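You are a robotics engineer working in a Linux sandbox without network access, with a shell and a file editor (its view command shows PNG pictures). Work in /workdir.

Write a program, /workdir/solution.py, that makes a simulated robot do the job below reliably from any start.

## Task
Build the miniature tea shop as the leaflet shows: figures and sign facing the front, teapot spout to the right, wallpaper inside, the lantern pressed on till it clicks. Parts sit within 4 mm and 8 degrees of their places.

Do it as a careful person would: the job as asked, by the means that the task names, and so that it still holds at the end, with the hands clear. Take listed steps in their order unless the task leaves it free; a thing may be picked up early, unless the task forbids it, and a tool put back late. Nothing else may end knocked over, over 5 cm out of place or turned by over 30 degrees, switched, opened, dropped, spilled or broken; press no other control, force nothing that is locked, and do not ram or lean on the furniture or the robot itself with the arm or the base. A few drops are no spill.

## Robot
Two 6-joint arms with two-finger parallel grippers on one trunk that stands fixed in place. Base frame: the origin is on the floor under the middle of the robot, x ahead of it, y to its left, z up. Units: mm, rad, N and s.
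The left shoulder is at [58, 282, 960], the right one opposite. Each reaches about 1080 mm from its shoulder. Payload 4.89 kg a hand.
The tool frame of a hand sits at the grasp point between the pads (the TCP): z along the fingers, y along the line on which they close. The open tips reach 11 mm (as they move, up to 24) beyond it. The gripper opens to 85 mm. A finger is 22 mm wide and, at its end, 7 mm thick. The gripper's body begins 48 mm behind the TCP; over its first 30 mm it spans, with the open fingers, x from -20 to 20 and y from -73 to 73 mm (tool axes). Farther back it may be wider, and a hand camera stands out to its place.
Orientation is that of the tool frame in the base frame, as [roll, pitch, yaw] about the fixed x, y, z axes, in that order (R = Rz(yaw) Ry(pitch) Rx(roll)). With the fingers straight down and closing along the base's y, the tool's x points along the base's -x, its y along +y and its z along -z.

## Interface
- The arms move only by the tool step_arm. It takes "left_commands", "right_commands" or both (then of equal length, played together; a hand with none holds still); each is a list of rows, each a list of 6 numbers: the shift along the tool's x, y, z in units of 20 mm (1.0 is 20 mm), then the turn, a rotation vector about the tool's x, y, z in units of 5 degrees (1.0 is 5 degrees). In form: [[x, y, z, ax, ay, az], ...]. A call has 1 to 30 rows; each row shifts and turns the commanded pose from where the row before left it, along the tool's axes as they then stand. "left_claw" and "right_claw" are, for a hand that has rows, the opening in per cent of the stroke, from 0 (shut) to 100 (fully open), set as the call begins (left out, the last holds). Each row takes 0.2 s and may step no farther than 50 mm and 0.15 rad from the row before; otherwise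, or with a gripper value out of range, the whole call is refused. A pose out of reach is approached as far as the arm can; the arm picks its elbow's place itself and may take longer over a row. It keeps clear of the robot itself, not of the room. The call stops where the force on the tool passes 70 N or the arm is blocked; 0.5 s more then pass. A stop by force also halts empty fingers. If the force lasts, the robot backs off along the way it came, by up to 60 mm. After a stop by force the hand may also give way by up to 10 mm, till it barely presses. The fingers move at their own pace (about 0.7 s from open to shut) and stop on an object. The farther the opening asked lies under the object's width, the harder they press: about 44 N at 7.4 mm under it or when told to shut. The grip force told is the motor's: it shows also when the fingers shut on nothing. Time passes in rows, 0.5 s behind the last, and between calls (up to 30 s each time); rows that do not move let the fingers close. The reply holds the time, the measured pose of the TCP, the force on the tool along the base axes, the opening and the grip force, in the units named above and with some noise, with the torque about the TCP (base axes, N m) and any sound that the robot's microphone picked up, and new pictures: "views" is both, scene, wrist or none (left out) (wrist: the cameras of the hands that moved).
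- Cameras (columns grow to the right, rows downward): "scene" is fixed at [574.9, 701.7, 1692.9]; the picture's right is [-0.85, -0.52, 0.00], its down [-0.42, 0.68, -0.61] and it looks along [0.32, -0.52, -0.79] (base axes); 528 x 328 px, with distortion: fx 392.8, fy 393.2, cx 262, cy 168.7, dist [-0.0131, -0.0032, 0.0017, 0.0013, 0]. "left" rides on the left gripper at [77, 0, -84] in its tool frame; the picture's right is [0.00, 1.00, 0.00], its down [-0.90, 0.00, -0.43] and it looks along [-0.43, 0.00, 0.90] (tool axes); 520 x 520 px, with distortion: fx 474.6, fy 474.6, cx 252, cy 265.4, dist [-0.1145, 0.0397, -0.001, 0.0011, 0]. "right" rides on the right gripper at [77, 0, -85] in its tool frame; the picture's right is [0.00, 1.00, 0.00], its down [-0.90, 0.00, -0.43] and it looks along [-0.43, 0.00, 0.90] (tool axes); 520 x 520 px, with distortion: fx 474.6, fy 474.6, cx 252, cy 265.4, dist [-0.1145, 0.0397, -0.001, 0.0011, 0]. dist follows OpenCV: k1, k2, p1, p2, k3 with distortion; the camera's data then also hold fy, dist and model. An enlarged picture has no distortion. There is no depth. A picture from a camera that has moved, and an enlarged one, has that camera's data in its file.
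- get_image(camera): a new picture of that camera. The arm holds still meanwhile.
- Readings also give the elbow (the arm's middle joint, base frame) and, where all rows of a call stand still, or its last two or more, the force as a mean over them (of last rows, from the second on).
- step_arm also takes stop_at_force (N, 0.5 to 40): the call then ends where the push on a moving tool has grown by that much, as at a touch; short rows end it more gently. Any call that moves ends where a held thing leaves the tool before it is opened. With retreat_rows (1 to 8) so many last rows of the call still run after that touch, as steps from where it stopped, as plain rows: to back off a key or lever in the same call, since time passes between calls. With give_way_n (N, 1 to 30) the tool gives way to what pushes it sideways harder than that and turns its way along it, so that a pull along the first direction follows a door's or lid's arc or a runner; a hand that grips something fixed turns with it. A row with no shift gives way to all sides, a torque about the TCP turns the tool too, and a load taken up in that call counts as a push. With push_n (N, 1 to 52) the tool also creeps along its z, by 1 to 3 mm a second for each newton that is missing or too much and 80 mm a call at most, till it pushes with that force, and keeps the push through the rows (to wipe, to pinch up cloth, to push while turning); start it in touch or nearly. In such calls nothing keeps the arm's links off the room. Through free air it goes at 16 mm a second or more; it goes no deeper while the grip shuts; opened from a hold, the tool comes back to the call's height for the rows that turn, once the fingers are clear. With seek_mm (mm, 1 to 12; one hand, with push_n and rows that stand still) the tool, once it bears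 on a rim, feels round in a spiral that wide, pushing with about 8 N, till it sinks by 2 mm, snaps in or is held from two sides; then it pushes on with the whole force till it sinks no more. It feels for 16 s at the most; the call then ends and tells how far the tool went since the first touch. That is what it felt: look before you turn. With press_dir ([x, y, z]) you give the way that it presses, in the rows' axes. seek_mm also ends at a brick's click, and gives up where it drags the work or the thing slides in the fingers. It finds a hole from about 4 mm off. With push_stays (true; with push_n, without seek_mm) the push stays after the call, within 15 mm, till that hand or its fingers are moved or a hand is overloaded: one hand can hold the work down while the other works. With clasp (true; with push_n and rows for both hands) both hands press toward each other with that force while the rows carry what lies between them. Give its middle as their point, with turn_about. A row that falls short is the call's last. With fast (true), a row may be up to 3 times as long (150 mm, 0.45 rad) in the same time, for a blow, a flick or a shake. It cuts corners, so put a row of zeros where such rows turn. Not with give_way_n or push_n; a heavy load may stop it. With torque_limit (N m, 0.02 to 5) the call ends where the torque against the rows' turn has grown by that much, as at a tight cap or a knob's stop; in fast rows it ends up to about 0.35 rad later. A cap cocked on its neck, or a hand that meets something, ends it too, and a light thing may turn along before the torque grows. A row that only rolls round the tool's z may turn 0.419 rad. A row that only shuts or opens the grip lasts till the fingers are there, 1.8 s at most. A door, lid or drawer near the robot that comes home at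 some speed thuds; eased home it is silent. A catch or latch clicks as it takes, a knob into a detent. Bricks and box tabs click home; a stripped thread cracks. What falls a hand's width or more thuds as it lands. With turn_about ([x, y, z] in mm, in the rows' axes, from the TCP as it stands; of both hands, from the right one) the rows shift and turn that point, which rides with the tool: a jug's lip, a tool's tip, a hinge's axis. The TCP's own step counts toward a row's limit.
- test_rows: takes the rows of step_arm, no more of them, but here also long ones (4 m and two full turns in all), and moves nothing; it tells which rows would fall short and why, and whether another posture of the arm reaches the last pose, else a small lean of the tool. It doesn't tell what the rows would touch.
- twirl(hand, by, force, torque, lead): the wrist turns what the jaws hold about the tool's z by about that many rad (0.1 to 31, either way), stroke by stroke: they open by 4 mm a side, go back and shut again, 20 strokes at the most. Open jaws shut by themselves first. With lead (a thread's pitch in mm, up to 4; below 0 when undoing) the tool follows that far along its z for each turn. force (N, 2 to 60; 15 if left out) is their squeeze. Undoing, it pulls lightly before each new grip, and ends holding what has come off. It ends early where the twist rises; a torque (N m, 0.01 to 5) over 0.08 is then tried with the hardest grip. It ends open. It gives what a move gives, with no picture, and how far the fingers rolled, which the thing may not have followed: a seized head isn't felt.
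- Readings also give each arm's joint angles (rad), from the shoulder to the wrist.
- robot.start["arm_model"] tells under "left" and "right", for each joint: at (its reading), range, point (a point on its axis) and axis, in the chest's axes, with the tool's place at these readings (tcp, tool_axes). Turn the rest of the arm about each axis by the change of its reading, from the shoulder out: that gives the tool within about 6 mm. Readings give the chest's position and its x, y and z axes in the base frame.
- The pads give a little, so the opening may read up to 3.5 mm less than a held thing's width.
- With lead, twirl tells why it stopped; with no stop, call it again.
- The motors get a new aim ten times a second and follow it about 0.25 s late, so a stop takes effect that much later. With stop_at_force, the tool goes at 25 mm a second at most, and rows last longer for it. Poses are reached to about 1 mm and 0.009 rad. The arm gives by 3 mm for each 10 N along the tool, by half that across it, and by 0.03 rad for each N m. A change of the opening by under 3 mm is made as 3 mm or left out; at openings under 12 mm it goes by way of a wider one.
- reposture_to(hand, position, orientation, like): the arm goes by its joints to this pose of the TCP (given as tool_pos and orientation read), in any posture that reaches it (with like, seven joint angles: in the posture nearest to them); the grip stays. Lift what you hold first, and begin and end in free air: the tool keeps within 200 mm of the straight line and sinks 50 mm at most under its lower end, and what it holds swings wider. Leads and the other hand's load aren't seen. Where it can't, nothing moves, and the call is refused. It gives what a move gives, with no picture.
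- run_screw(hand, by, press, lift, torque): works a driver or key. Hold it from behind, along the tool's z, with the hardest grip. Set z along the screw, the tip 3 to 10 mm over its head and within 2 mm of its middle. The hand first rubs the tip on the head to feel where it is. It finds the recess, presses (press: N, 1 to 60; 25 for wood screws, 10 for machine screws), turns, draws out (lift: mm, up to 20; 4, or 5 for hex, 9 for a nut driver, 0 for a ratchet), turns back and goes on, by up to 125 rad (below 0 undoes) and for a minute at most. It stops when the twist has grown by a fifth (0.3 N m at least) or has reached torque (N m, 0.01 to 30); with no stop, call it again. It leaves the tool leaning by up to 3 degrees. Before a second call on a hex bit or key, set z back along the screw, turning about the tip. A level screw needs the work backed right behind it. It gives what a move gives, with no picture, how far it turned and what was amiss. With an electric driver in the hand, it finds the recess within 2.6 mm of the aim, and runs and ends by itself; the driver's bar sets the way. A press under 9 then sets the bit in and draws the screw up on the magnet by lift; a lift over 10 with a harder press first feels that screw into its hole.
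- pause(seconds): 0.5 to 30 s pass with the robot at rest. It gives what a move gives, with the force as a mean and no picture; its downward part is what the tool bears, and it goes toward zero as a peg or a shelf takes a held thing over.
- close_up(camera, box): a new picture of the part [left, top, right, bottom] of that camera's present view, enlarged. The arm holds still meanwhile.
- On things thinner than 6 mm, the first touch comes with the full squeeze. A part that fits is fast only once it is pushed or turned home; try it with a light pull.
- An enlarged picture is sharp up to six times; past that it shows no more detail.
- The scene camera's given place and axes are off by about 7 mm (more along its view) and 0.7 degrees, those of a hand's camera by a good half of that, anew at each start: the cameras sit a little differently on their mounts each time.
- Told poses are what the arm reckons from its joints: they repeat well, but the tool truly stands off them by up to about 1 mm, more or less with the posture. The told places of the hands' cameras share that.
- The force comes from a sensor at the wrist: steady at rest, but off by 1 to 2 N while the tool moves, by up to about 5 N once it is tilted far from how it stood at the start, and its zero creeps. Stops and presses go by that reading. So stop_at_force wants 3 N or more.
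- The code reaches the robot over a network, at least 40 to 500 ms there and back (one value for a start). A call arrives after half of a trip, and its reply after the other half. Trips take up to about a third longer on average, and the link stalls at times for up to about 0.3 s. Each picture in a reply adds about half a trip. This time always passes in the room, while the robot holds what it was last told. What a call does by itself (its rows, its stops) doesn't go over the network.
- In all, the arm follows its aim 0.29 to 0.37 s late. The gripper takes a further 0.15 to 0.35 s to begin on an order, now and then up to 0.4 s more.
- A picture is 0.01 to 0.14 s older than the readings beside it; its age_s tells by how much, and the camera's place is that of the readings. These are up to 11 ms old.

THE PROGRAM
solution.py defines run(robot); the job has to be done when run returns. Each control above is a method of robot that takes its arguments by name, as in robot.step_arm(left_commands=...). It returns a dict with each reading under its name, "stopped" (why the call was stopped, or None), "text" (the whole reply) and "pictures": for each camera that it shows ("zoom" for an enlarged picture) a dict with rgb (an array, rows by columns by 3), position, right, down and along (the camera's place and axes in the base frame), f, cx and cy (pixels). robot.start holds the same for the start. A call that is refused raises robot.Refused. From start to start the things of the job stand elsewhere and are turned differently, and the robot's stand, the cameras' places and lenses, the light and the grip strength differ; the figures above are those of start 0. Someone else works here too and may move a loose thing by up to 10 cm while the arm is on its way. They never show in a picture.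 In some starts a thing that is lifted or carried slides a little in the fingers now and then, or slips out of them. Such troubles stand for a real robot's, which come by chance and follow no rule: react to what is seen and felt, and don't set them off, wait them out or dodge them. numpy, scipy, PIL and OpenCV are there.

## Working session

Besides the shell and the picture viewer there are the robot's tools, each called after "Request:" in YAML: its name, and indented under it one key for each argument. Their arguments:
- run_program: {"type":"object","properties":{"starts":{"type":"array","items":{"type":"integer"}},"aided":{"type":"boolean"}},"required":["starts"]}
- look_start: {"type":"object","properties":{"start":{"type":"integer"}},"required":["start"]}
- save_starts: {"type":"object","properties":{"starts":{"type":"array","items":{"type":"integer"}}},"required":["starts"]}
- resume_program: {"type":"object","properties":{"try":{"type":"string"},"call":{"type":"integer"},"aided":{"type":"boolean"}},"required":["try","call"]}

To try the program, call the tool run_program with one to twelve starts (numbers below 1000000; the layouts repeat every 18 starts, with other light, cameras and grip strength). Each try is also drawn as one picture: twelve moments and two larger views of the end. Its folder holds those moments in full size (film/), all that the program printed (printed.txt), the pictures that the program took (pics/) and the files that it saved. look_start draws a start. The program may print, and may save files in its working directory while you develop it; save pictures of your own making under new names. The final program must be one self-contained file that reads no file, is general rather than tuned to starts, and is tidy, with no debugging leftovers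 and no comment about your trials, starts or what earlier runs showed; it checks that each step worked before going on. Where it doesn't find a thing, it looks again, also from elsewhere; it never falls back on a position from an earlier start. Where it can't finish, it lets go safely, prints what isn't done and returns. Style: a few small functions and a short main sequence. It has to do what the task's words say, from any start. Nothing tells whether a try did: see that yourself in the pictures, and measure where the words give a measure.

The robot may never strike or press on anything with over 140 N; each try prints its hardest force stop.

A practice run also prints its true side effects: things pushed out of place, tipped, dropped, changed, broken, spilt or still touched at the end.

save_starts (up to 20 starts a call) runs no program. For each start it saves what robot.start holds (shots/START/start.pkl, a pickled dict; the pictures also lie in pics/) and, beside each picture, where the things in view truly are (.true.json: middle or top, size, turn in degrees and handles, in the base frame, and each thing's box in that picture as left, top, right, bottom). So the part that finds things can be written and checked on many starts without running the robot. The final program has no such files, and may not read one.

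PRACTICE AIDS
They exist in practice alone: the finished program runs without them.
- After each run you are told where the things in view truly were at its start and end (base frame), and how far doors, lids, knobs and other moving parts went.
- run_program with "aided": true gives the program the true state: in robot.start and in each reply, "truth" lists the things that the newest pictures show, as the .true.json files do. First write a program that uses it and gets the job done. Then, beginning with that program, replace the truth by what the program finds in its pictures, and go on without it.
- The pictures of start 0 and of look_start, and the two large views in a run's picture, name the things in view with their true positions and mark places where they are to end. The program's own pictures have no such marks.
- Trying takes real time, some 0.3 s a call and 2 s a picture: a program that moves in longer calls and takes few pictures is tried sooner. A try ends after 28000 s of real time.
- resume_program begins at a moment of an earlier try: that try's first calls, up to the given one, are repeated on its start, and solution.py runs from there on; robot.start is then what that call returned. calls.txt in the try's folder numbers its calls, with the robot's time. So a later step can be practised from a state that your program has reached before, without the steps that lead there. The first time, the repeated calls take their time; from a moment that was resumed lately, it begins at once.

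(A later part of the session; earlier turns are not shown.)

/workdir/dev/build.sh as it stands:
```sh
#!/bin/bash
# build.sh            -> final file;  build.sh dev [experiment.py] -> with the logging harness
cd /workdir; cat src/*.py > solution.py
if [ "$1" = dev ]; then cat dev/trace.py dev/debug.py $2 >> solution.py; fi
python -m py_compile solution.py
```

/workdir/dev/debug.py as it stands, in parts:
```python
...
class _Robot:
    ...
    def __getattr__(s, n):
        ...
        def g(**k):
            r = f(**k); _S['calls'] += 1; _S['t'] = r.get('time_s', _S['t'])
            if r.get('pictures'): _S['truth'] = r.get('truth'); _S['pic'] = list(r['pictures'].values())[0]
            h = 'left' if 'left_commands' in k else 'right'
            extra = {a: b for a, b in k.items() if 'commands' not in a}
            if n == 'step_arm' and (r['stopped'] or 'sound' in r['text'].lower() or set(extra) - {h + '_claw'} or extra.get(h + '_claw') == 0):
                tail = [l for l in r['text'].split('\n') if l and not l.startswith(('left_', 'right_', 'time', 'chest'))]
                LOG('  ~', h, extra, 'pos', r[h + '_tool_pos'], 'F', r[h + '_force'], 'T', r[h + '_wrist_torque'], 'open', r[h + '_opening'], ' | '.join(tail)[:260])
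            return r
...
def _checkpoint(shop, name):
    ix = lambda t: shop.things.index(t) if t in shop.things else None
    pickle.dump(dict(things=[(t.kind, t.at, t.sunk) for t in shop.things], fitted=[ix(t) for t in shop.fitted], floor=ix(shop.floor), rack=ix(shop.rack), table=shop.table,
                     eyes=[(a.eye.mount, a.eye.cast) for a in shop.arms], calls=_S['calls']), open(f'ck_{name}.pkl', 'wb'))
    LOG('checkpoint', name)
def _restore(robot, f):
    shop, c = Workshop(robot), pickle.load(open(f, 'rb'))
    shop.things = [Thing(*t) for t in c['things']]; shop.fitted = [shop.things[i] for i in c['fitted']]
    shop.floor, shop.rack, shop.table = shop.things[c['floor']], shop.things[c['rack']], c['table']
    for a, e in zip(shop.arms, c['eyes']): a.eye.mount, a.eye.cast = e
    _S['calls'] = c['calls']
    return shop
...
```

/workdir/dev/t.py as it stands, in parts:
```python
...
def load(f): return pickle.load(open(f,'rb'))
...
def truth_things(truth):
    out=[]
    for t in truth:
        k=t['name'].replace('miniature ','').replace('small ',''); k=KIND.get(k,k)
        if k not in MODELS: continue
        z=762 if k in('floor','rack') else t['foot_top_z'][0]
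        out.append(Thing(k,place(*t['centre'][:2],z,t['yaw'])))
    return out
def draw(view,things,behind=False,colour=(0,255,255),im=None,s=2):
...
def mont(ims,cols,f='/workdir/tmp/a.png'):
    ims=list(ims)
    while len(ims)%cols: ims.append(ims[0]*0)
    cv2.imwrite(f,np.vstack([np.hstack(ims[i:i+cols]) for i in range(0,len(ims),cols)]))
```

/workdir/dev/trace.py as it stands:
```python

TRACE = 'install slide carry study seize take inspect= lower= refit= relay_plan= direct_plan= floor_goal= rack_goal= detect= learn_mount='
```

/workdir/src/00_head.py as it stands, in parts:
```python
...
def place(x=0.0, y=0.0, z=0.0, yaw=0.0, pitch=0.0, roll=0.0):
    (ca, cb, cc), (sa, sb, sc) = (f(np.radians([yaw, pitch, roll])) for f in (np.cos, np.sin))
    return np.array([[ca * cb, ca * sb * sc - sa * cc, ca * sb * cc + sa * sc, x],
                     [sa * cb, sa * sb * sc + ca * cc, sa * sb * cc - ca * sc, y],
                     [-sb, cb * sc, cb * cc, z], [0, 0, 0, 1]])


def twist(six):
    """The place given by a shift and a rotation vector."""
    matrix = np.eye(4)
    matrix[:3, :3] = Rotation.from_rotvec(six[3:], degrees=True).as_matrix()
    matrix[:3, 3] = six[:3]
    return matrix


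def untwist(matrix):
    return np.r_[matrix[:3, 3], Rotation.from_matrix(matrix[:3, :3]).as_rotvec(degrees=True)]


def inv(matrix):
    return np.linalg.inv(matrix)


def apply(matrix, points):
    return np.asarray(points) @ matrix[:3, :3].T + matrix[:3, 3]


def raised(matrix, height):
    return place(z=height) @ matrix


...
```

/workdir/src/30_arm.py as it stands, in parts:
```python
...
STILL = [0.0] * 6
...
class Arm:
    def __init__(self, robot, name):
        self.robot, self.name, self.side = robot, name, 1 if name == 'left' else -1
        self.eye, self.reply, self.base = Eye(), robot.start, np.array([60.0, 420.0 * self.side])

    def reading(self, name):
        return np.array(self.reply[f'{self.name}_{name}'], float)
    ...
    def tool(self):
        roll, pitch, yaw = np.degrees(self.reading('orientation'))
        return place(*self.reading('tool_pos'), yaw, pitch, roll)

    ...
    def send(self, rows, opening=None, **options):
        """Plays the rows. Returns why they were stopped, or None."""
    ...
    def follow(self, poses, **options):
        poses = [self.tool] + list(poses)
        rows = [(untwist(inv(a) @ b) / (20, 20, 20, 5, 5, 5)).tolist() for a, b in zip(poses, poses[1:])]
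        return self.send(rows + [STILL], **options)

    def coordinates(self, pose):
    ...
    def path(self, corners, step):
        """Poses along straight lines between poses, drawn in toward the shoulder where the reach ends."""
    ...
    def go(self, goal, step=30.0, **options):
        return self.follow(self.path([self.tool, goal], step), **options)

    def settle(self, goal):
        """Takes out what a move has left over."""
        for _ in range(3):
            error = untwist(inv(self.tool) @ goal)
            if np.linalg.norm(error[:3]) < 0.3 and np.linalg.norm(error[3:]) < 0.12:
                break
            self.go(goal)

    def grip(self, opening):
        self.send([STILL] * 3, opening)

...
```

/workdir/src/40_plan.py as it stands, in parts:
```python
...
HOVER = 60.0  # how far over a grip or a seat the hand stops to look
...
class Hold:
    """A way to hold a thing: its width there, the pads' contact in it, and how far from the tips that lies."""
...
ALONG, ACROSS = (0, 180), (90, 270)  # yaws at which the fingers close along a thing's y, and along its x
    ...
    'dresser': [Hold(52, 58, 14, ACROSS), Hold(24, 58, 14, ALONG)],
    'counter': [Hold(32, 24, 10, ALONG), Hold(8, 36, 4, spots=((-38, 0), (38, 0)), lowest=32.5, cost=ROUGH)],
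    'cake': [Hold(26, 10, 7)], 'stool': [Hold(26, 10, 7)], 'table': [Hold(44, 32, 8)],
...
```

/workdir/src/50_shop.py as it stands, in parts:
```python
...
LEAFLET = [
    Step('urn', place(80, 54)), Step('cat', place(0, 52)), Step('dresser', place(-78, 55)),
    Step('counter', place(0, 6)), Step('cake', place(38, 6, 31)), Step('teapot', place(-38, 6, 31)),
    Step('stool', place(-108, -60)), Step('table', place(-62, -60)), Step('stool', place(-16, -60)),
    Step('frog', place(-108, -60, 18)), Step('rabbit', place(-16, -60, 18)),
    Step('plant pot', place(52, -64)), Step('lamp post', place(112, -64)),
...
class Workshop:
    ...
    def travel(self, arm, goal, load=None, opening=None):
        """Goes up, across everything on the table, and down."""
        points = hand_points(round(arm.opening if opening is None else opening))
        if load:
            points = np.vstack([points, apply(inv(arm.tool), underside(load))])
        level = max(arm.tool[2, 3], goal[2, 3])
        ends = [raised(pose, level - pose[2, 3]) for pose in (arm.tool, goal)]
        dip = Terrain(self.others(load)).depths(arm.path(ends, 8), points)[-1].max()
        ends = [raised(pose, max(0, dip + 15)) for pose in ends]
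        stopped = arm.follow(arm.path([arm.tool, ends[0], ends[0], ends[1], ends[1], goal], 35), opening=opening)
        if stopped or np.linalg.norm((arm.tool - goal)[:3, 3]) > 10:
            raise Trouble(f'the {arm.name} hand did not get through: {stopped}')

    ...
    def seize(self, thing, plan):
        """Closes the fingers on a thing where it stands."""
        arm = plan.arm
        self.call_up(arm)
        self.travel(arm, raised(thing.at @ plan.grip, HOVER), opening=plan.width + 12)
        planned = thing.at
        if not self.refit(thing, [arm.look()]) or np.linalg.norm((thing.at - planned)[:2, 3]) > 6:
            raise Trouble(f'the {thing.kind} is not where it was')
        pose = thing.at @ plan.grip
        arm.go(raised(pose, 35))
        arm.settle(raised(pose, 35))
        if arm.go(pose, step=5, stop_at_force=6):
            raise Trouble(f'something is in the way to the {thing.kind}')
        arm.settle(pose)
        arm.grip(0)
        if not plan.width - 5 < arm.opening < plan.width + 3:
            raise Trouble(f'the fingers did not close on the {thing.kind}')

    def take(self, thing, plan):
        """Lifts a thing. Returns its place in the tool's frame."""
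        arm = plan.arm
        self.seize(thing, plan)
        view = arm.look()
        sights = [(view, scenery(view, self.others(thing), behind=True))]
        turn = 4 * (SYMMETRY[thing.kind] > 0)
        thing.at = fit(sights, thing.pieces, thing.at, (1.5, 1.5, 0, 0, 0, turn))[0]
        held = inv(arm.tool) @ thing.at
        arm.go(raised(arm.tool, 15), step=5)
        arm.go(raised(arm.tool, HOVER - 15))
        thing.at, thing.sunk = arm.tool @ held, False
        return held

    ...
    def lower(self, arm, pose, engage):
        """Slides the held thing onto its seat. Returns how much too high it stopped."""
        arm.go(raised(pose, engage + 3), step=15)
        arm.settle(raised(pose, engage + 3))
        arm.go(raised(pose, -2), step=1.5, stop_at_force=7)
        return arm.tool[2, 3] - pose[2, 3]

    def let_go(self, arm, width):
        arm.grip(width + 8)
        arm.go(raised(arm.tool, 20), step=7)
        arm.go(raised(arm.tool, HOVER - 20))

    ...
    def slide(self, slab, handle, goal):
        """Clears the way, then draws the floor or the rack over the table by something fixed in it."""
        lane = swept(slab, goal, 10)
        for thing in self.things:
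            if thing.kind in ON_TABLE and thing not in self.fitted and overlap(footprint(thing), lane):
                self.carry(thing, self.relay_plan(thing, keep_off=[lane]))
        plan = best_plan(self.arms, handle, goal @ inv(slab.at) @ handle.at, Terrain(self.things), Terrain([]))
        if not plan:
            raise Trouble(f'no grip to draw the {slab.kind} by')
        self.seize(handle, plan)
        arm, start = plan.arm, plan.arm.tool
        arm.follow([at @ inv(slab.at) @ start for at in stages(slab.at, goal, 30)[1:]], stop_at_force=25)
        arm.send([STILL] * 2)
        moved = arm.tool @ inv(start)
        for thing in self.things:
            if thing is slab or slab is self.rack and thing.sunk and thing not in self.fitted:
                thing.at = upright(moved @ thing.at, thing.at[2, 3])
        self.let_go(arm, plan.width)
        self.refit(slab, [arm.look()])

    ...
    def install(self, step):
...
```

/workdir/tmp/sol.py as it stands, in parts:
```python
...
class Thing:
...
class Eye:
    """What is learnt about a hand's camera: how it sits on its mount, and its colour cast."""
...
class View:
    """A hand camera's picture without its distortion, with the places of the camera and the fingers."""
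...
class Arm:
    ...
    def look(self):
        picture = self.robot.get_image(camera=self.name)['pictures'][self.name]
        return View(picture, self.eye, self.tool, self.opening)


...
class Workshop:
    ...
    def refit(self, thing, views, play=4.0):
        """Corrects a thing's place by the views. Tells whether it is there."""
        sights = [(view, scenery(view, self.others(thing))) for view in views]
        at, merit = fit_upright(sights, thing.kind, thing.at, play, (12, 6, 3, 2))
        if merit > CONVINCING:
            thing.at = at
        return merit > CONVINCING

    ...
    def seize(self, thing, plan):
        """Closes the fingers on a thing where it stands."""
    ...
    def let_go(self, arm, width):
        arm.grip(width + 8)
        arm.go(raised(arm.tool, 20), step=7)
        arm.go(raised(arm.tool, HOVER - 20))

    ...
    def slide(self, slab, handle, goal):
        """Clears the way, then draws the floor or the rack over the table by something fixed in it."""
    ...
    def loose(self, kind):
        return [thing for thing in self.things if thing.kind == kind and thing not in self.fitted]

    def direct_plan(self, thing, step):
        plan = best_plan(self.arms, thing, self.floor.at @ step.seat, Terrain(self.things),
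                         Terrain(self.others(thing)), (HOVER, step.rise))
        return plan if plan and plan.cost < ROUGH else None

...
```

```bash
cd /workdir; python - <<'E'
s=open('src/30_arm.py').read()
s=s.replace('''np.array([60.0, 420.0 * self.side])
''','''np.array([60.0, 420.0 * self.side])
        self.aim = self.tool
''')
s=s.replace('''        poses = [self.tool] + list(poses)
        rows = [(untwist(inv(a) @ b) / (20, 20, 20, 5, 5, 5)).tolist() for a, b in zip(poses, poses[1:])]
        return self.send(rows + [STILL], **options)
''','''        poses = [self.aim] + list(poses)
        rows = [(untwist(inv(a) @ b) / (20, 20, 20, 5, 5, 5)).tolist() for a, b in zip(poses, poses[1:])]
        stopped = self.send(rows + [STILL], **options)
        self.aim = self.tool if stopped or np.linalg.norm((self.tool - poses[-1])[:3, 3]) > 5 else poses[-1]
        return stopped
''')
s=s.replace("self.path([self.tool, goal], step)","self.path([self.aim, goal], step)")
a=s.index("    def settle"); b=s.index("    def grip(")
s=s[:a]+'''    def settle(self, goal, points=((0, 0, 0),), tolerance=0.6, tries=3):
        """Nudges the hand until the points, given in the tool's frame, are as near as that to where they belong."""
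        for _ in range(tries):
            if np.linalg.norm(apply(self.tool, points) - apply(goal, points), axis=1).max() < tolerance:
                break
            self.aim = goal @ twist(0.6 * untwist(inv(goal) @ self.tool))
            self.go(goal)

    def lift(self, height, **options):
        return self.go(raised(self.aim, height), **options)

'''+s[b:]
open('src/30_arm.py','w').write(s)
s=open('src/50_shop.py').read()
s=s.replace("level = max(arm.tool[2, 3], goal[2, 3])","level = max(arm.aim[2, 3], goal[2, 3])").replace("for pose in (arm.tool, goal)]","for pose in (arm.aim, goal)]").replace("arm.path([arm.tool, ends[0]","arm.path([arm.aim, ends[0]")
s=s.replace("        arm.settle(raised(pose, 35))\n","")
s=s.replace("arm.go(raised(arm.tool, 15), step=5)\n        arm.go(raised(arm.tool, HOVER - 15))","arm.lift(15, step=5)\n        arm.lift(HOVER - 15)")
s=s.replace("arm.go(raised(arm.tool, 20), step=7)\n        arm.go(raised(arm.tool, HOVER - 20))","arm.lift(20, step=7)\n        arm.lift(HOVER - 20)")
s=s.replace("arm.settle(raised(pose, engage + 3))","arm.settle(raised(pose, engage + 3), [(0, 0, 40)])")
s=s.replace("        arm, start = plan.arm, plan.arm.tool\n        arm.follow([at @ inv(slab.at) @ start for","        arm, start = plan.arm, plan.arm.tool\n        arm.follow([at @ inv(slab.at) @ arm.aim for")
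open('src/50_shop.py','w').write(s)
s=open('src/40_plan.py').read()
s=s.replace("'counter': [Hold(32, 24, 10, ALONG), Hold(8,","'counter': [Hold(32, 26, 8, ALONG, tuple((x, 0) for x in (0, -30, 30, -36, 36, -42, 42))),\n                Hold(8,")
open('src/40_plan.py','w').write(s)
s=open('dev/debug.py').read()
s=s.replace("if l and not l.startswith(('left_', 'right_', 'time', 'chest'))]","if l and not l.startswith(('left', 'right', 'time', 'chest'))]")
s=s.replace("or set(extra) - {h + '_claw'} or extra.get(h + '_claw') == 0)","or set(extra) - {h + '_claw'} and extra.get('stop_at_force') != 6 or extra.get(h + '_claw') == 0)")
open('dev/debug.py','w').write(s)
E
cat > tmp/x.py <<'E'
def experiment(robot):
    shop = _restore(robot, '/workdir/runs/012_start31/ck_3.pkl')
    for step in LEAFLET[3:15]: shop.install(step)
    _checkpoint(shop, 15)
E
echo "TRACE = 'install slide study seize inspect= lower= refit= relay_plan= direct_plan= floor_goal= rack_goal= learn_mount='" | sed '1i\\' > dev/trace.py
bash dev/build.sh dev tmp/x.py
```

```text
(no output)
```

Request:
resume_program:
  try: "012_start31"
  call: 152
  aided: true

```text
start 31: the program ran to its end; ended at 796 s after 257 calls; force stops 0; side effects: none; picture: runs/014_start31/film.png
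truly, at the start (base frame, mm): miniature shop floor middle [857.0, 111.0, 755.0], turned -85.0 degrees; miniature dresser middle [980.0, -302.0, 776.0], turned 123.0 degrees; miniature counter middle [937.0, -82.0, 760.0], turned -176.0 degrees; miniature tea urn middle [805.0, -209.0, 767.0], turned -108.0 degrees; miniature teapot middle [864.0, -141.0, 753.0], turned -94.0 degrees; miniature cake middle [842.0, -433.0, 749.0], turned 69.0 degrees; miniature table middle [1005.0, -162.0, 758.0], turned -85.0 degrees; miniature stool middle [670.0, 49.0, 753.0], turned 25.0 degrees; miniature stool middle [870.0, -350.0, 753.0], turned 172.0 degrees; miniature plant pot middle [730.0, -103.0, 760.0], turned -115.0 degrees; miniature bush middle [715.0, -327.0, 762.0], turned -65.0 degrees; miniature lamp post middle [933.0, -219.0, 777.0], turned 1.0 degrees; small cat figure middle [720.0, -172.0, 769.0], turned -73.0 degrees; small frog figure middle [670.0, -113.0, 768.0], turned -171.0 degrees; small rabbit figure middle [685.0, -254.0, 775.0], turned -170.0 degrees; long miniature wall middle [909.0, 456.0, 813.0], turned -74.0 degrees
truly, at the end (base frame, mm): miniature shop floor middle [789.0, 97.0, 755.0], turned -85.0 degrees; miniature dresser middle [836.0, 180.0, 798.0], turned -85.0 degrees; miniature counter middle [794.0, 98.0, 782.0], turned -85.0 degrees; miniature tea urn middle [850.0, 23.0, 789.0], turned 38.0 degrees; miniature teapot middle [792.0, 135.0, 806.0], turned -82.0 degrees; miniature cake middle [798.0, 60.0, 802.0], turned -14.0 degrees; miniature table middle [724.0, 154.0, 780.0], turned -9.0 degrees; miniature stool middle [728.0, 108.0, 775.0], turned -60.0 degrees; miniature stool middle [719.0, 199.0, 775.0], turned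 89.0 degrees; miniature bush middle [729.0, 40.0, 815.0], turned -150.0 degrees; miniature lamp post middle [735.0, -19.0, 799.0], turned 146.0 degrees; small cat figure middle [840.0, 101.0, 791.0], turned -85.0 degrees; small frog figure middle [720.0, 199.0, 808.0], turned -87.0 degrees; long miniature wall middle [909.0, 456.0, 813.0], turned -74.0 degrees; short miniature wall middle [833.0, 507.0, 818.0], turned -74.0 degrees; short miniature wall middle [870.0, 372.0, 818.0], turned -74.0 degrees
```

```bash
cd /workdir; cat > dev/lg.sh <<'E'
#!/bin/bash
# short log: lg.sh run [grep pattern]
f=$(ls -d /workdir/runs/$1* | head -1)/log.txt
grep -E "${2:-.}" $f | sed -E 's/ +/ /g; s/\.0\b//g' | cut -c1-${3:-200}
E
chmod +x dev/lg.sh; dev/lg.sh 014 'plan|lower|~|TROUB|False|end'
```

```text
[152|0] direct_plan counter(938.9,-80.6,740,4.7) counter = Plan(0.9 right w32 yaw0 tilt12 x-31 ->(794.1,98.2,762,95.4))
[158|358] ~ right {'right_claw': 0} pos [907, -83.6, 781.9] F [-0.7, -0.7, 0.4] T [0.11, -0.1, 0.02] open 32 
[167|372] ~ right {'stop_at_force': 7} pos [797.7, 67.8, 804.8] F [-0.8, 0.3, 0.6] T [-0.05, -0.06, 0] open 32 stopped in row 11 (right hand): the force on the tool changed by as much as was asked; th
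[167|372] lower right (797.3,69,803.9,-84.6) 9.00 = 0.85
[171|376] direct_plan cake(843.6,-431.8,740,0) cake = Plan(0 right w26 yaw0 tilt0 x-0 ->(797.7,60.4,793,-84.6))
[179|390] ~ right {'right_claw': 0} pos [842.4, -431.5, 767.3] F [-0.4, 0.5, 1] T [-0.01, -0.02, 0] open 25.6 
[189|406] ~ right {'stop_at_force': 7} pos [798, 60.3, 820.5] F [-1.5, -0.4, 4.2] T [0.01, -0.05, 0.02] open 25.6 
[189|406] lower right (798,60.3,820,95.3) 9.00 = 0.45
[199|426] direct_plan teapot(863.9,-139.9,740,-93.7) teapot = Plan(0.2 right w24 yaw-10 tilt-12 x1 ->(790.5,136.1,793,-84.6))
[205|441] ~ right {'right_claw': 0} pos [863.8, -141, 768.3] F [-0.7, 0.2, 1] T [-0.02, -0.04, 0] open 23.8 
[214|455] ~ right {'stop_at_force': 7} pos [791.4, 134.9, 821] F [-1.3, 0.3, 3.9] T [-0.05, -0.05, 0] open 23 
[214|455] lower right (791.2,135.2,820.9,84.6) 9.00 = 0.06
[218|459] direct_plan stool(871.2,-349.7,740,0) stool = Plan(0.1 right w26 yaw0 tilt-12 x1 ->(718.2,199.5,762,-84.6))
[224|471] ~ right {'right_claw': 0} pos [871.3, -350.1, 768.7] F [0, 0.5, 0.8] T [0, -0.01, 0.04] open 25.6 
[231|484] ~ right {'stop_at_force': 7} pos [719.9, 199.2, 790.6] F [-1.8, 0, 6.1] T [-0.07, 0.04, 0.02] open 25.6 
[231|484] lower right (719.3,199,790.3,95.1) 9.00 = 0.28
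[235|488] direct_plan table(1005.8,-160.6,740,0) table = Plan(0.6 right w44 yaw-160 tilt-20 x-1 ->(722.6,153.7,762,75.4))
[243|502] ~ right {'right_claw': 0} pos [1004.6, -161.7, 787] F [-1, -0.1, 0.9] T [0, -0.03, -0.02] open 42.8 
[250|514] ~ right {'stop_at_force': 7} pos [724.3, 153.5, 809] F [-3.8, 0.9, 4.5] T [0, 0.16, -0.01] open 42.8 
[250|514] lower right (724,153.5,808.7,95) 9.00 = 0.30
[254|519] direct_plan stool(670.3,47.9,740,0) stool = Plan(0 right w26 yaw0 tilt0 x-0 ->(726.9,107.9,762,-84.6))
[261|532] ~ right {'right_claw': 0} pos [669.5, 49.1, 767.1] F [-0.2, 0.5, 0.7] T [-0.03, 0.03, 0.02] open 25.6 
[269|545] ~ right {'stop_at_force': 7} pos [727.6, 108.5, 789.1] F [-0.9, -0.4, 5.2] T [-0.01, 0.09, 0.03] open 25.6 
[269|545] lower right (727.5,108.6,788.8,95.4) 9.00 = 0.33
[279|565] direct_plan frog(669.9,-112.7,740,-169.5) frog = Plan(0 left w36 yaw70 tilt0 x-0 ->(718.2,199.5,780,-84.6))
[287|586] ~ left {'left_claw': 0} pos [669.6, -112.2, 792.3] F [0.2, -0.4, 0.1] T [0.07, 0.01, 0] open 34.9 
[297|600] ~ left {'stop_at_force': 7} pos [720.4, 200.9, 841.1] F [0, -0.2, 0.7] T [0.02, -0.02, 0.01] open 34.9 stopped in row 7 (left hand): the force on the tool changed by as much as was asked; th
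[297|600] lower left (719.8,200.7,832.5,168.9) 9.00 = 8.55
[309|629] direct_plan rabbit(685.4,-253.1,740,-168) rabbit = Plan(0 right w36 yaw70 tilt0 x-0 ->(726.9,107.9,780,-84.6))
[318|647] ~ right {'right_claw': 0} pos [684.9, -253.4, 793.3] F [-0.3, 0, 0.6] T [0.05, -0.01, 0.01] open 35.3 
[325|660] ~ right {'stop_at_force': 7} pos [727.7, 108.6, 833.3] F [-0.6, 0.1, 3.6] T [0.02, -0.04, 0.02] open 35.3 
[325|660] lower right (727.7,108.3,833.2,165.3) 9.00 = 0.13
[329|664] install plant pot
[329|664] direct_plan plant pot(730.1,-102.4,740,0) plant pot = Plan(0 right w32 yaw0 tilt0 x-0 ->(729.4,39.8,762,-84.6))
[329|664] seize plant pot(730.1,-102.4,740,0) Plan(0 right w32 yaw0 tilt0 x-0 ->(729.4,39.8,762,-84.6))
[331|668] refit plant pot(729.9,-102.1,740,0) [V] = True
[337|676] ~ right {'right_claw': 0} pos [730.3, -102.5, 775] F [0, 0.1, 1.1] T [0.02, 0.01, 0.02] open 31.7 
[342|684] inspect right plant pot(729.6,39.8,821.4,-84.3) (0.6,0.3,35,180) = [(788.5,97.9,761.5,-84.9),(0.6,0.3,35,180)]
[347|692] ~ right {'stop_at_force': 7} pos [729.5, 39.2, 796.9] F [-0.5, -0.2, 1.5] T [0.09, -0.05, 0.05] open 31.7 stopped in row 11 (right hand): the force on the tool changed by as much as was aske
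[347|692] lower right (729.2,39.7,796.5,95.1) 9.00 = 0.42
[351|697] refit plant pot(729.7,40.3,762,-84.6) [V] = True
[351|697] direct_plan lamp post(933.8,-217.4,740,0) lamp post = Plan(0.1 right w17 yaw130 tilt-12 x-0 ->(735,-19.9,762,145.4))
[358|712] ~ right {'right_claw': 0} pos [932.8, -216.3, 819.3] F [-0.8, 0.2, 1] T [0.01, -0.04, 0.03] open 17.6 
[369|732] ~ right {'stop_at_force': 7} pos [734, -20.5, 841.6] F [-0.8, -0.1, 4.8] T [-0.02, 0.06, 0.01] open 17.6 
[369|732] lower right (733.9,-20.8,841.2,95.5) 9.00 = 0.42
[373|736] direct_plan bush(716.1,-326.4,740,0) bush = Plan(0 right w34 yaw0 tilt0 x-0 ->(729.4,39.8,794,-84.6))
[381|750] ~ right {'right_claw': 0} pos [715.1, -325.5, 766.6] F [-0.7, 0.7, 1] T [-0.03, -0.06, 0.05] open 33.5 
[389|764] ~ right {'stop_at_force': 7} pos [729.4, 41.1, 819.5] F [-0.5, 0.6, 4.1] T [-0.08, 0, 0.02] open 33.5 
[389|764] lower right (729.4,40.7,820.2,95.4) 9.00 = -0.71
[393|768] direct_plan lantern(852.6,-300.9,740,0) lantern = Plan(0 right w28 yaw0 tilt0 x-0 ->(735,-19.9,828,-84.6))
[398|778] ~ right {'right_claw': 0} pos [851.8, -301.1, 767.5] F [-0.2, 1, 1] T [-0.05, 0.02, 0.04] open 27.7 
[405|791] ~ right {'stop_at_force': 7} pos [734.4, -19.1, 856.7] F [-0.4, 0.3, 6.5] T [-0.03, 0.08, 0.03] open 27.7 
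[405|791] lower right (734.5,-19.4,855.1,95.1) 9.00 = 1.60
[409|796] end; real 327
```

View /workdir/runs/014_start31/film.png

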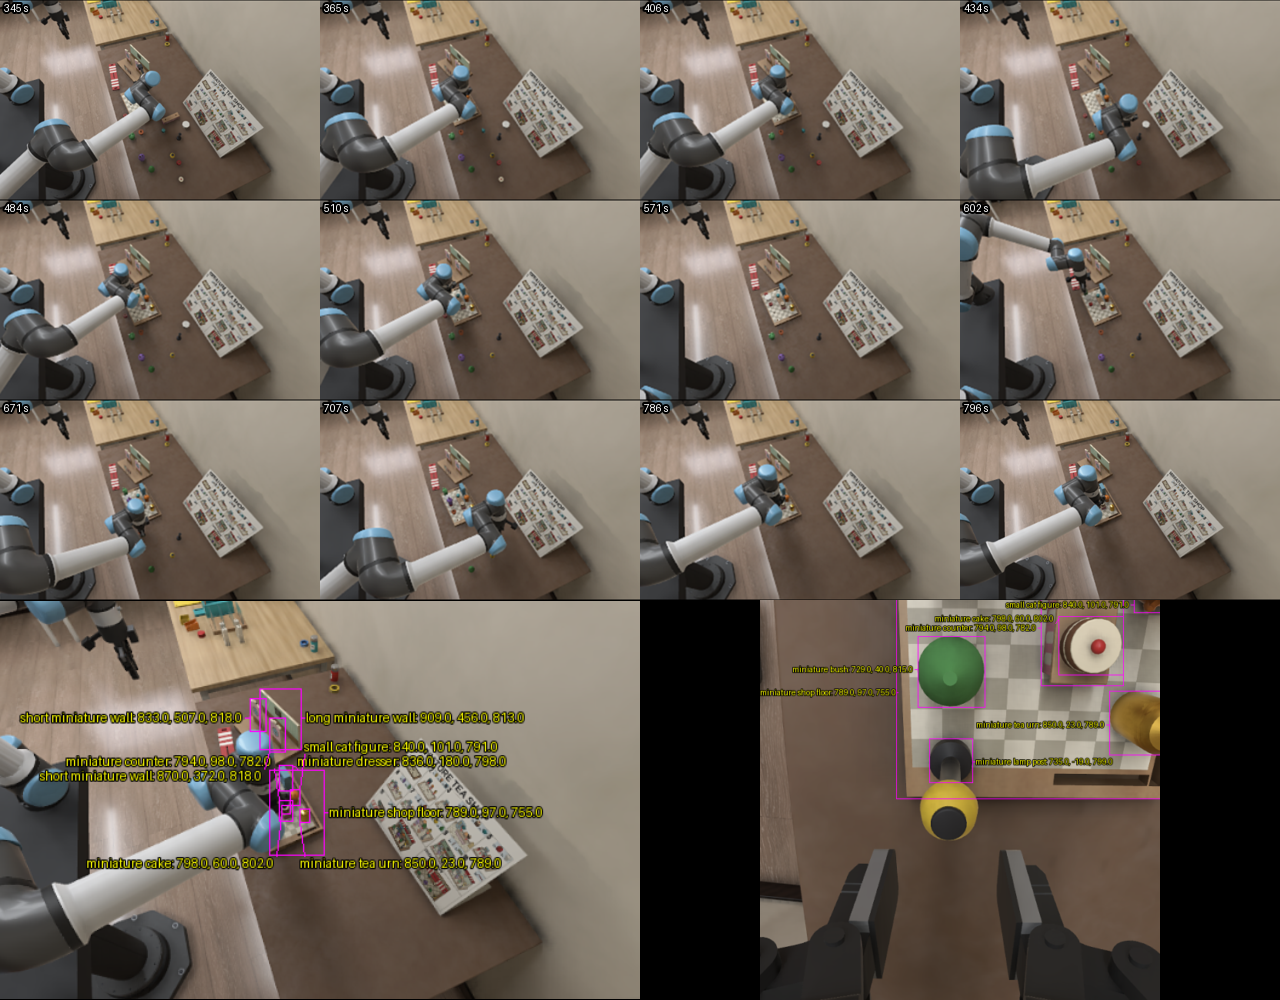

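```bash
cd /workdir; dev/lg.sh 014 | sed -n '/install frog/,/install rabbit/p'; cat >> dev/t.py <<'E'
def run_dir(r): return sorted(glob.glob(f'/workdir/runs/{r}*'))[0]
def vload(r,i,mount=None):
    d=load(f'{run_dir(r)}/v{i:03d}.pkl'); p=dict(d['pic']); p['rgb']=cv2.imdecode(p['rgb'],1)
    e=Eye(); e.mount,e.cast=d['mount'] if mount is None else mount,d['cast']
    v=View(p,e,d['tool'],d['opening']); v.things=[Thing(*t) for t in d['things']]; v.d=d; v.truth=truth_things(d['truth'] or [])
    return v
def label(im,s):
    im=np.ascontiguousarray(im); cv2.putText(im,s,(3,14),0,.5,(0,255,255),1); return im
E
cat > dev/show.py <<'E'
from t import *
# show.py run cols scale i j k...  : pictures with the models as believed at the NEXT picture (i+ = next state)
r,cols,s=sys.argv[1],int(sys.argv[2]),float(sys.argv[3]); ims=[]
for a in sys.argv[4:]:
    v=vload(r,int(a.rstrip('+-'))); th=vload(r,int(a[:-1])+1).things if a[-1]=='+' else [] if a[-1]=='-' else v.things
    im=draw(v,th,behind=v.d['opening']<60,s=s)[::-1,::-1]; m=int(25*s)
    ims.append(label(im[m:-m,m:-m],f"{a} {v.d['hand']} {v.d['by'][0]}"))
mont(ims,cols)
E
cd dev; python show.py 014 3 1 29 30 31 32 33 34
```

```text
[273|550] install frog
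[273|550] study right frog(670.5,-112.2,740,-174.9)
[275|554] pic v027 right views_of
[277|560] pic v028 right views_of
[279|565] pic v029 right views_of
[279|565] direct_plan frog(669.9,-112.7,740,-169.5) frog = Plan(0 left w36 yaw70 tilt0 x-0 ->(718.2,199.5,780,-84.6))
[279|565] seize frog(669.9,-112.7,740,-169.5) Plan(0 left w36 yaw70 tilt0 x-0 ->(718.2,199.5,780,-84.6))
[283|579] pic v030 left seize
[283|579] refit frog(669.3,-112.2,740,-169) [V] = True
[287|586] ~ left {'left_claw': 0} pos [669.6, -112.2, 792.3] F [0.2, -0.4, 0.1] T [0.07, 0.01, 0] open 34.9 
[288|586] pic v031 left take
[292|593] pic v032 left inspect
[292|593] inspect left frog(718.7,198.8,840.6,-84.7) (-0,-1.3,52.3,-106.5) = [(789.5,97.7,762.2,-84.6),(-0,-1.3,52.3,-106.5)]
[297|600] ~ left {'stop_at_force': 7} pos [720.4, 200.9, 841.1] F [0, -0.2, 0.7] T [0.02, -0.02, 0.01] open 34.9 stopped in row 7 (left hand): the force on the tool changed by as much as was asked; th
[297|600] lower left (719.8,200.7,832.5,168.9) 9.00 = 8.55
[301|605] pic v033 left carry
[301|605] refit frog(718.3,199.2,780,-84.5) [V] = True
[301|605] checkpoint 10
[301|605] install rabbit
```

View /workdir/tmp/a.png

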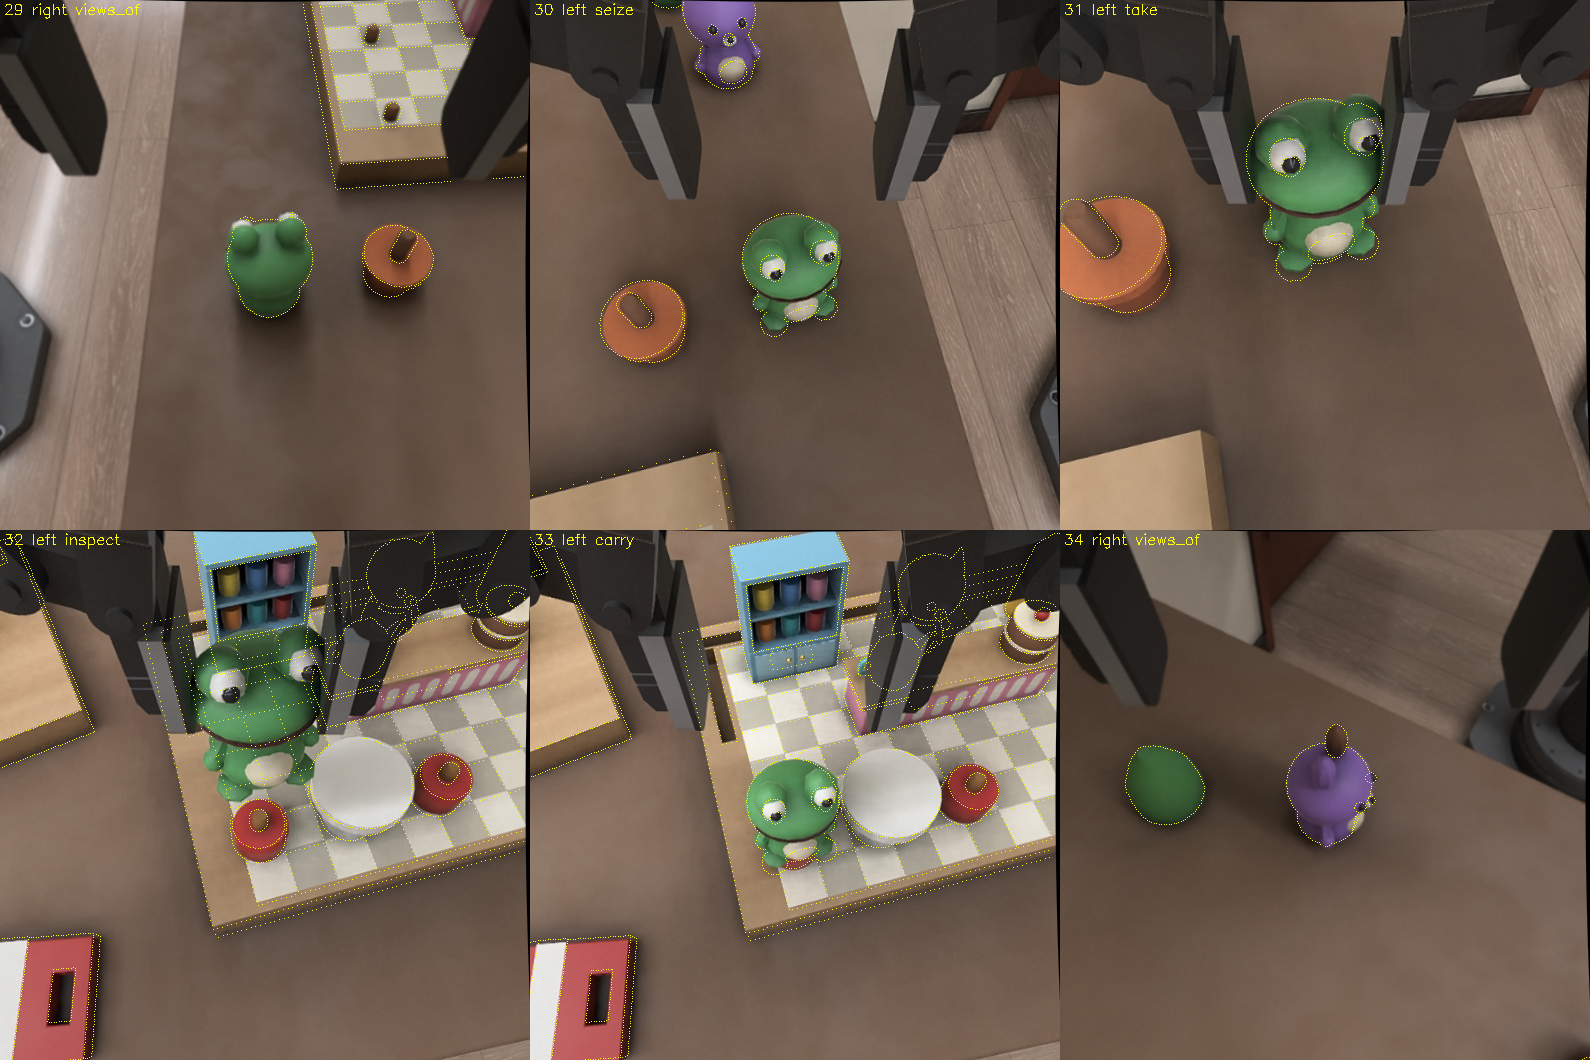

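```bash
cd /workdir; sed -n '1p;153p;404,410p' runs/014_start31/calls.txt; cat > tmp/x.py <<'E'
def experiment(robot):
    shop = _restore(robot, '/workdir/runs/014_start31/ck_15.pkl')
    a = shop.right
    for n in (10, 15, 20, 25, 30, 35, 40, 45):
        a.send([STILL] * 4, push_n=n)
        print(n, a.reply['right_tool_pos'], a.reply['right_force'], [k for k in a.reply if not k.startswith(('left', 'right', 'chest'))], repr(a.reply['text'][-230:]))
        if 'click' in a.reply['text']: break
    a.aim = a.tool
    shop.let_go(a, 28)
    a.look()
    shop.slide(shop.rack, shop.loose('sign')[0], place(-30, 10) @ shop.rack.at)
    for t in shop.things:
        if t.sunk: shop.refit(t, [shop.left.look()]) if t.kind == 'sign' else None
    step = LEAFLET[15]; thing = shop.loose(step.kind)[0]
    plan = shop.direct_plan(thing, step); a = plan.arm
    shop.seize(thing, plan); a.look()
    _checkpoint(shop, 'w'); pickle.dump((plan.grip, plan.goal), open('plan.pkl', 'wb'))
E
bash dev/build.sh dev tmp/x.py
```

```text
1 4.0 s step_arm
153 351.0 s step_arm
404 787.9 s step_arm
405 790.7 s step_arm
406 792.8 s step_arm
407 794.3 s step_arm
408 795.5 s step_arm
409 795.6 s get_image
```

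Request:
resume_program:
  try: "014_start31"
  call: 405

```text
start 31: the program ran to its end; ended at 854 s after 34 calls; force stops 0; side effects: none; picture: runs/015_start31/film.png
truly, at the start (base frame, mm): miniature shop floor middle [857.0, 111.0, 755.0], turned -85.0 degrees; miniature dresser middle [980.0, -302.0, 776.0], turned 123.0 degrees; miniature counter middle [937.0, -82.0, 760.0], turned -176.0 degrees; miniature tea urn middle [805.0, -209.0, 767.0], turned -108.0 degrees; miniature teapot middle [864.0, -141.0, 753.0], turned -94.0 degrees; miniature cake middle [842.0, -433.0, 749.0], turned 69.0 degrees; miniature table middle [1005.0, -162.0, 758.0], turned -85.0 degrees; miniature stool middle [670.0, 49.0, 753.0], turned 25.0 degrees; miniature stool middle [870.0, -350.0, 753.0], turned 172.0 degrees; miniature plant pot middle [730.0, -103.0, 760.0], turned -115.0 degrees; miniature bush middle [715.0, -327.0, 762.0], turned -65.0 degrees; miniature lamp post middle [933.0, -219.0, 777.0], turned 1.0 degrees; small cat figure middle [720.0, -172.0, 769.0], turned -73.0 degrees; small frog figure middle [670.0, -113.0, 768.0], turned -171.0 degrees; small rabbit figure middle [685.0, -254.0, 775.0], turned -170.0 degrees; long miniature wall middle [909.0, 456.0, 813.0], turned -74.0 degrees
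truly, at the end (base frame, mm): miniature shop floor middle [789.0, 97.0, 755.0], turned -85.0 degrees; miniature dresser middle [837.0, 180.0, 798.0], turned -85.0 degrees; miniature counter middle [795.0, 98.0, 782.0], turned -86.0 degrees; miniature tea urn middle [850.0, 23.0, 789.0], turned 38.0 degrees; miniature teapot middle [792.0, 136.0, 806.0], turned -85.0 degrees; miniature cake middle [798.0, 60.0, 802.0], turned -13.0 degrees; miniature table middle [724.0, 154.0, 780.0], turned -10.0 degrees; miniature plant pot middle [729.0, 40.0, 782.0], turned 160.0 degrees; miniature bush middle [729.0, 41.0, 815.0], turned -150.0 degrees; miniature lamp post middle [934.0, -218.0, 777.0], turned 1.0 degrees; small cat figure middle [841.0, 101.0, 791.0], turned -85.0 degrees; small frog figure middle [721.0, 200.0, 808.0], turned -83.0 degrees; small rabbit figure middle [728.0, 108.0, 815.0], turned -86.0 degrees; long miniature wall middle [909.0, 456.0, 813.0], turned -74.0 degrees; short miniature wall middle [833.0, 507.0, 818.0], turned -74.0 degrees; short miniature wall middle [870.0, 372.0, 818.0], turned -74.0 degrees
t axes: [[1.0, 0.0, 0.0], [0.0, 1.0, 0.0], [0.0, 0.0, 1.0]]"
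20 [734.6, -18.6, 821.1] [-0.3, 0.4, 1.0] ['stopped', 'text', 'time_s', 'pictures'] "0, 1.171, 2.032, 1.576, 1.85]\nright_elbow: [358.0, -298.1, 1236.9]\nright joints allow a turn about the tool's z of: [1.222, -4.887]\nchest position: [-0.1, 0.1, 960.3]\nchest axes: [[1.0, 0.0, 0.0], [0.0, 1.0, 0.0], [0.0, 0.0, 1.0]]"
25 [734.5, -18.8, 808.7] [-3.4, -2.2, 18.2] ['stopped', 'text', 'time_s', 'pictures'] ", 2.051, 1.574, 1.848]\nright_elbow: [361.9, -297.0, 1232.3]\nright joints allow a turn about the tool's z of: [1.222, -4.887]\nchest position: [-0.5, 0.1, 960.3]\nchest axes: [[1.0, 0.0, 0.0005], [0.0, 1.0, 0.0], [-0.0005, 0.0, 1.0]]"
30 [734.5, -18.8, 808.6] [-7.8, -3.8, 30.2] ['stopped', 'text', 'time_s', 'pictures'] " 1.576, 1.848]\nright_elbow: [362.0, -295.8, 1232.1]\nright joints allow a turn about the tool's z of: [1.222, -4.887]\nchest position: [-0.6, -0.2, 960.0]\nchest axes: [[1.0, 0.0, 0.0009], [0.0, 1.0, 0.0001], [-0.0009, -0.0001, 1.0]]"
35 [734.5, -18.7, 808.6] [-9.0, -4.5, 34.4] ['stopped', 'text', 'time_s', 'pictures'] "6, 1.576, 1.848]\nright_elbow: [362.0, -295.8, 1232.1]\nright joints allow a turn about the tool's z of: [1.222, -4.887]\nchest position: [-0.8, -0.2, 960.0]\nchest axes: [[1.0, 0.0, 0.001], [0.0, 1.0, 0.0001], [-0.001, -0.0001, 1.0]]"
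40 [734.6, -18.7, 808.6] [-10.6, -5.2, 39.9] ['stopped', 'text', 'time_s', 'pictures'] " 1.578, 1.848]\nright_elbow: [362.0, -295.8, 1232.1]\nright joints allow a turn about the tool's z of: [1.222, -4.887]\nchest position: [-0.9, -0.2, 960.0]\nchest axes: [[1.0, 0.0, 0.0012], [0.0, 1.0, 0.0001], [-0.0012, -0.0001, 1.0]]"
45 [734.7, -18.7, 808.6] [-12.5, -6.0, 45.8] ['stopped', 'text', 'time_s', 'pictures'] " 1.578, 1.848]\nright_elbow: [362.0, -295.8, 1232.1]\nright joints allow a turn about the tool's z of: [1.222, -4.887]\nchest position: [-1.1, -0.2, 960.0]\nchest axes: [[1.0, 0.0, 0.0013], [0.0, 1.0, 0.0001], [-0.0013, -0.0001, 1.0]]"
  ~~~~~~~~~~^^^^^^^^^^^^^^^^^^^^^^^^^^^^^^^^^^^^^^^^^^^^^^^^^^^^^^^^^^^^^^^^^
  File "solution.py", line 1240, in g
    try: r = f(*a, **k)
             ~^^^^^^^^^
  File "solution.py", line 1112, in slide
    self.seize(handle, plan)
    ~~~~~~~~~~^^^^^^^^^^^^^^
  File "solution.py", line 1240, in g
    try: r = f(*a, **k)
             ~^^^^^^^^^
  File "solution.py", line 1006, in seize
    raise Trouble(f'the {thing.kind} is not where it was')
<run_path>.Trouble: the sign is not where it was
```

```bash
cd /workdir; dev/lg.sh 015 | head -40; sed -n '352,374p' runs/015_start31/calls.txt | tr '\n' ';'; echo; sed -n '352,374p' runs/014_start31/calls.txt | tr '\n' ';'; ls runs/015_start31 runs/015_start31/pics | head -40; cd dev; python show.py 015 2 1.2 0- 1
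```

```text
[410|792] ~ right {'push_n': 10} pos [734.1, -18.6, 856.1] F [-0.8, 0.6, 1.3] T [-0.02, -0.1, 0.02] open 15.5 
[411|794] ~ right {'push_n': 15} pos [734.1, -18.6, 840.6] F [-0.1, 0.6, 0.5] T [-0.03, 0.04, 0.02] open 15.5 
[412|795] ~ right {'push_n': 20} pos [734.6, -18.6, 821.1] F [-0.3, 0.4, 1] T [-0.01, -0.02, 0.01] open 15.5 
[413|797] ~ right {'push_n': 25} pos [734.5, -18.8, 808.7] F [-3.4, -2.2, 18.2] T [0.04, 0.23, 0.06] open 15.5 
[414|798] ~ right {'push_n': 30} pos [734.5, -18.8, 808.6] F [-7.8, -3.8, 30.2] T [-0.03, 0.25, 0.06] open 15.5 
[415|800] ~ right {'push_n': 35} pos [734.5, -18.7, 808.6] F [-9, -4.5, 34.4] T [-0.04, 0.26, 0.06] open 15.5 
[416|801] ~ right {'push_n': 40} pos [734.6, -18.7, 808.6] F [-10.6, -5.2, 39.9] T [-0.07, 0.27, 0.05] open 15.5 
[417|803] ~ right {'push_n': 45} pos [734.7, -18.7, 808.6] F [-12.5, -6, 45.8] T [-0.1, 0.27, 0.05] open 15.5 
[421|808] pic v000 right experiment
[421|808] slide rack(850.4,440.3,762,-74.3) sign(792.6,424.1,750,-74.3) (820.4,450.3,762,-74.3)
[421|808] relay_plan awning(680.1,424.4,740,83.8) = Plan(0.1 left w52 yaw0 tilt-12 x1 ->(699.5,-234.9,740,83.8))
[421|808] seize awning(680.1,424.4,740,83.8) Plan(0.1 left w52 yaw0 tilt-12 x1 ->(699.5,-234.9,740,83.8))
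[424|821] pic v001 left seize
[424|821] refit awning(680.6,425.6,740,84.2) [V] = True
[427|827] ~ left {'left_claw': 0} pos [680.2, 426.7, 764.1] F [0.6, -0.9, 0.5] T [0.15, 0.08, -0.01] open 51.8 
[428|827] pic v002 left take
[436|842] ~ left {'stop_at_force': 7} pos [699, -234.4, 766.4] F [0, -0.1, 0.5] T [-0.06, -0.01, 0.01] open 51.8 stopped in row 5 (left hand): the force on the tool changed by as much as was asked; th
[436|842] lower left (699,-233.8,764.1,-96.3) 0 = 2.30
[440|846] pic v003 left carry
[440|846] refit awning(699.4,-235.5,740,84.5) [V] = True
[440|846] seize sign(792.6,424.1,750,-74.3) Plan(0 left w5 yaw0 tilt0 x-0 ->(762.6,434.1,750,-74.3))
[443|854] pic v004 left seize
[443|854] refit sign(792.6,424.1,750,-74.3) [V] = False
[443|854] !! TROUBLE the sign is not where it was
[443|854] Traceback (most recent call last):
 File "solution.py", line 1291, in run
 try: (globals().get('experiment') or _run)(_Robot(robot))
 ~~~~~~~~~~~~~~~~~~~~~~~~~~~~~~~~~~~~~^^^^^^^^^^^^^^^
 File "solution.py", line 1305, in experiment
 shop.slide(shop.rack, shop.loose('sign')[0], place(-30, 10) @ shop.rack.at)
 ~~~~~~~~~~^^^^^^^^^^^^^^^^^^^^^^^^^^^^^^^^^^^^^^^^^^^^^^^^^^^^^^^^^^^^^^^^^
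 File "solution.py", line 1240, in g
 try: r = f(*a, **k)
 ~^^^^^^^^^
 File "solution.py", line 1112, in slide
 self.seize(handle, plan)
 ~~~~~~~~~~^^^^^^^^^^^^^^
 File "solution.py", line 1240, in g
 try: r = f(*a, **k)
 ~^^^^^^^^^
352 704.3 s step_arm;353 706.1 s step_arm;354 706.2 s get_image;355 707.3 s step_arm;356 709.8 s step_arm;357 710.9 s step_arm;358 712.9 s step_arm;359 713.0 s get_image;360 714.1 s step_arm;361 715.3 s step_arm;362 722.1 s step_arm;363 724.0 s step_arm;364 724.0 s get_image;365 725.8 s step_arm;366 726.8 s step_arm;367 727.9 s step_arm;368 729.0 s step_arm;369 731.8 s step_arm;370 733.5 s step_arm;371 734.9 s step_arm;372 736.2 s step_arm;373 736.2 s get_image;374 741.9 s step_arm;
352 703.8 s step_arm;353 705.6 s step_arm;354 705.7 s get_image;355 706.8 s step_arm;356 709.3 s step_arm;357 710.4 s step_arm;358 712.0 s step_arm;359 712.1 s get_image;360 713.8 s step_arm;361 715.1 s step_arm;362 721.8 s step_arm;363 723.7 s step_arm;364 723.7 s get_image;365 725.5 s step_arm;366 726.6 s step_arm;367 727.6 s step_arm;368 728.7 s step_arm;369 731.5 s step_arm;370 733.2 s step_arm;371 734.7 s step_arm;372 735.9 s step_arm;373 736.0 s get_image;374 741.5 s step_arm;runs/015_start31:
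calls.txt
film
film.png
log.txt
pics
printed.txt
solution.py
v000.pkl
v001.pkl
v002.pkl
v003.pkl
v004.pkl

runs/015_start31/pics:
463_right.json
463_right.png
466_left.json
466_left.png
470_left.json
470_left.png
483_left.json
483_left.png
486_left.json
486_left.png
```

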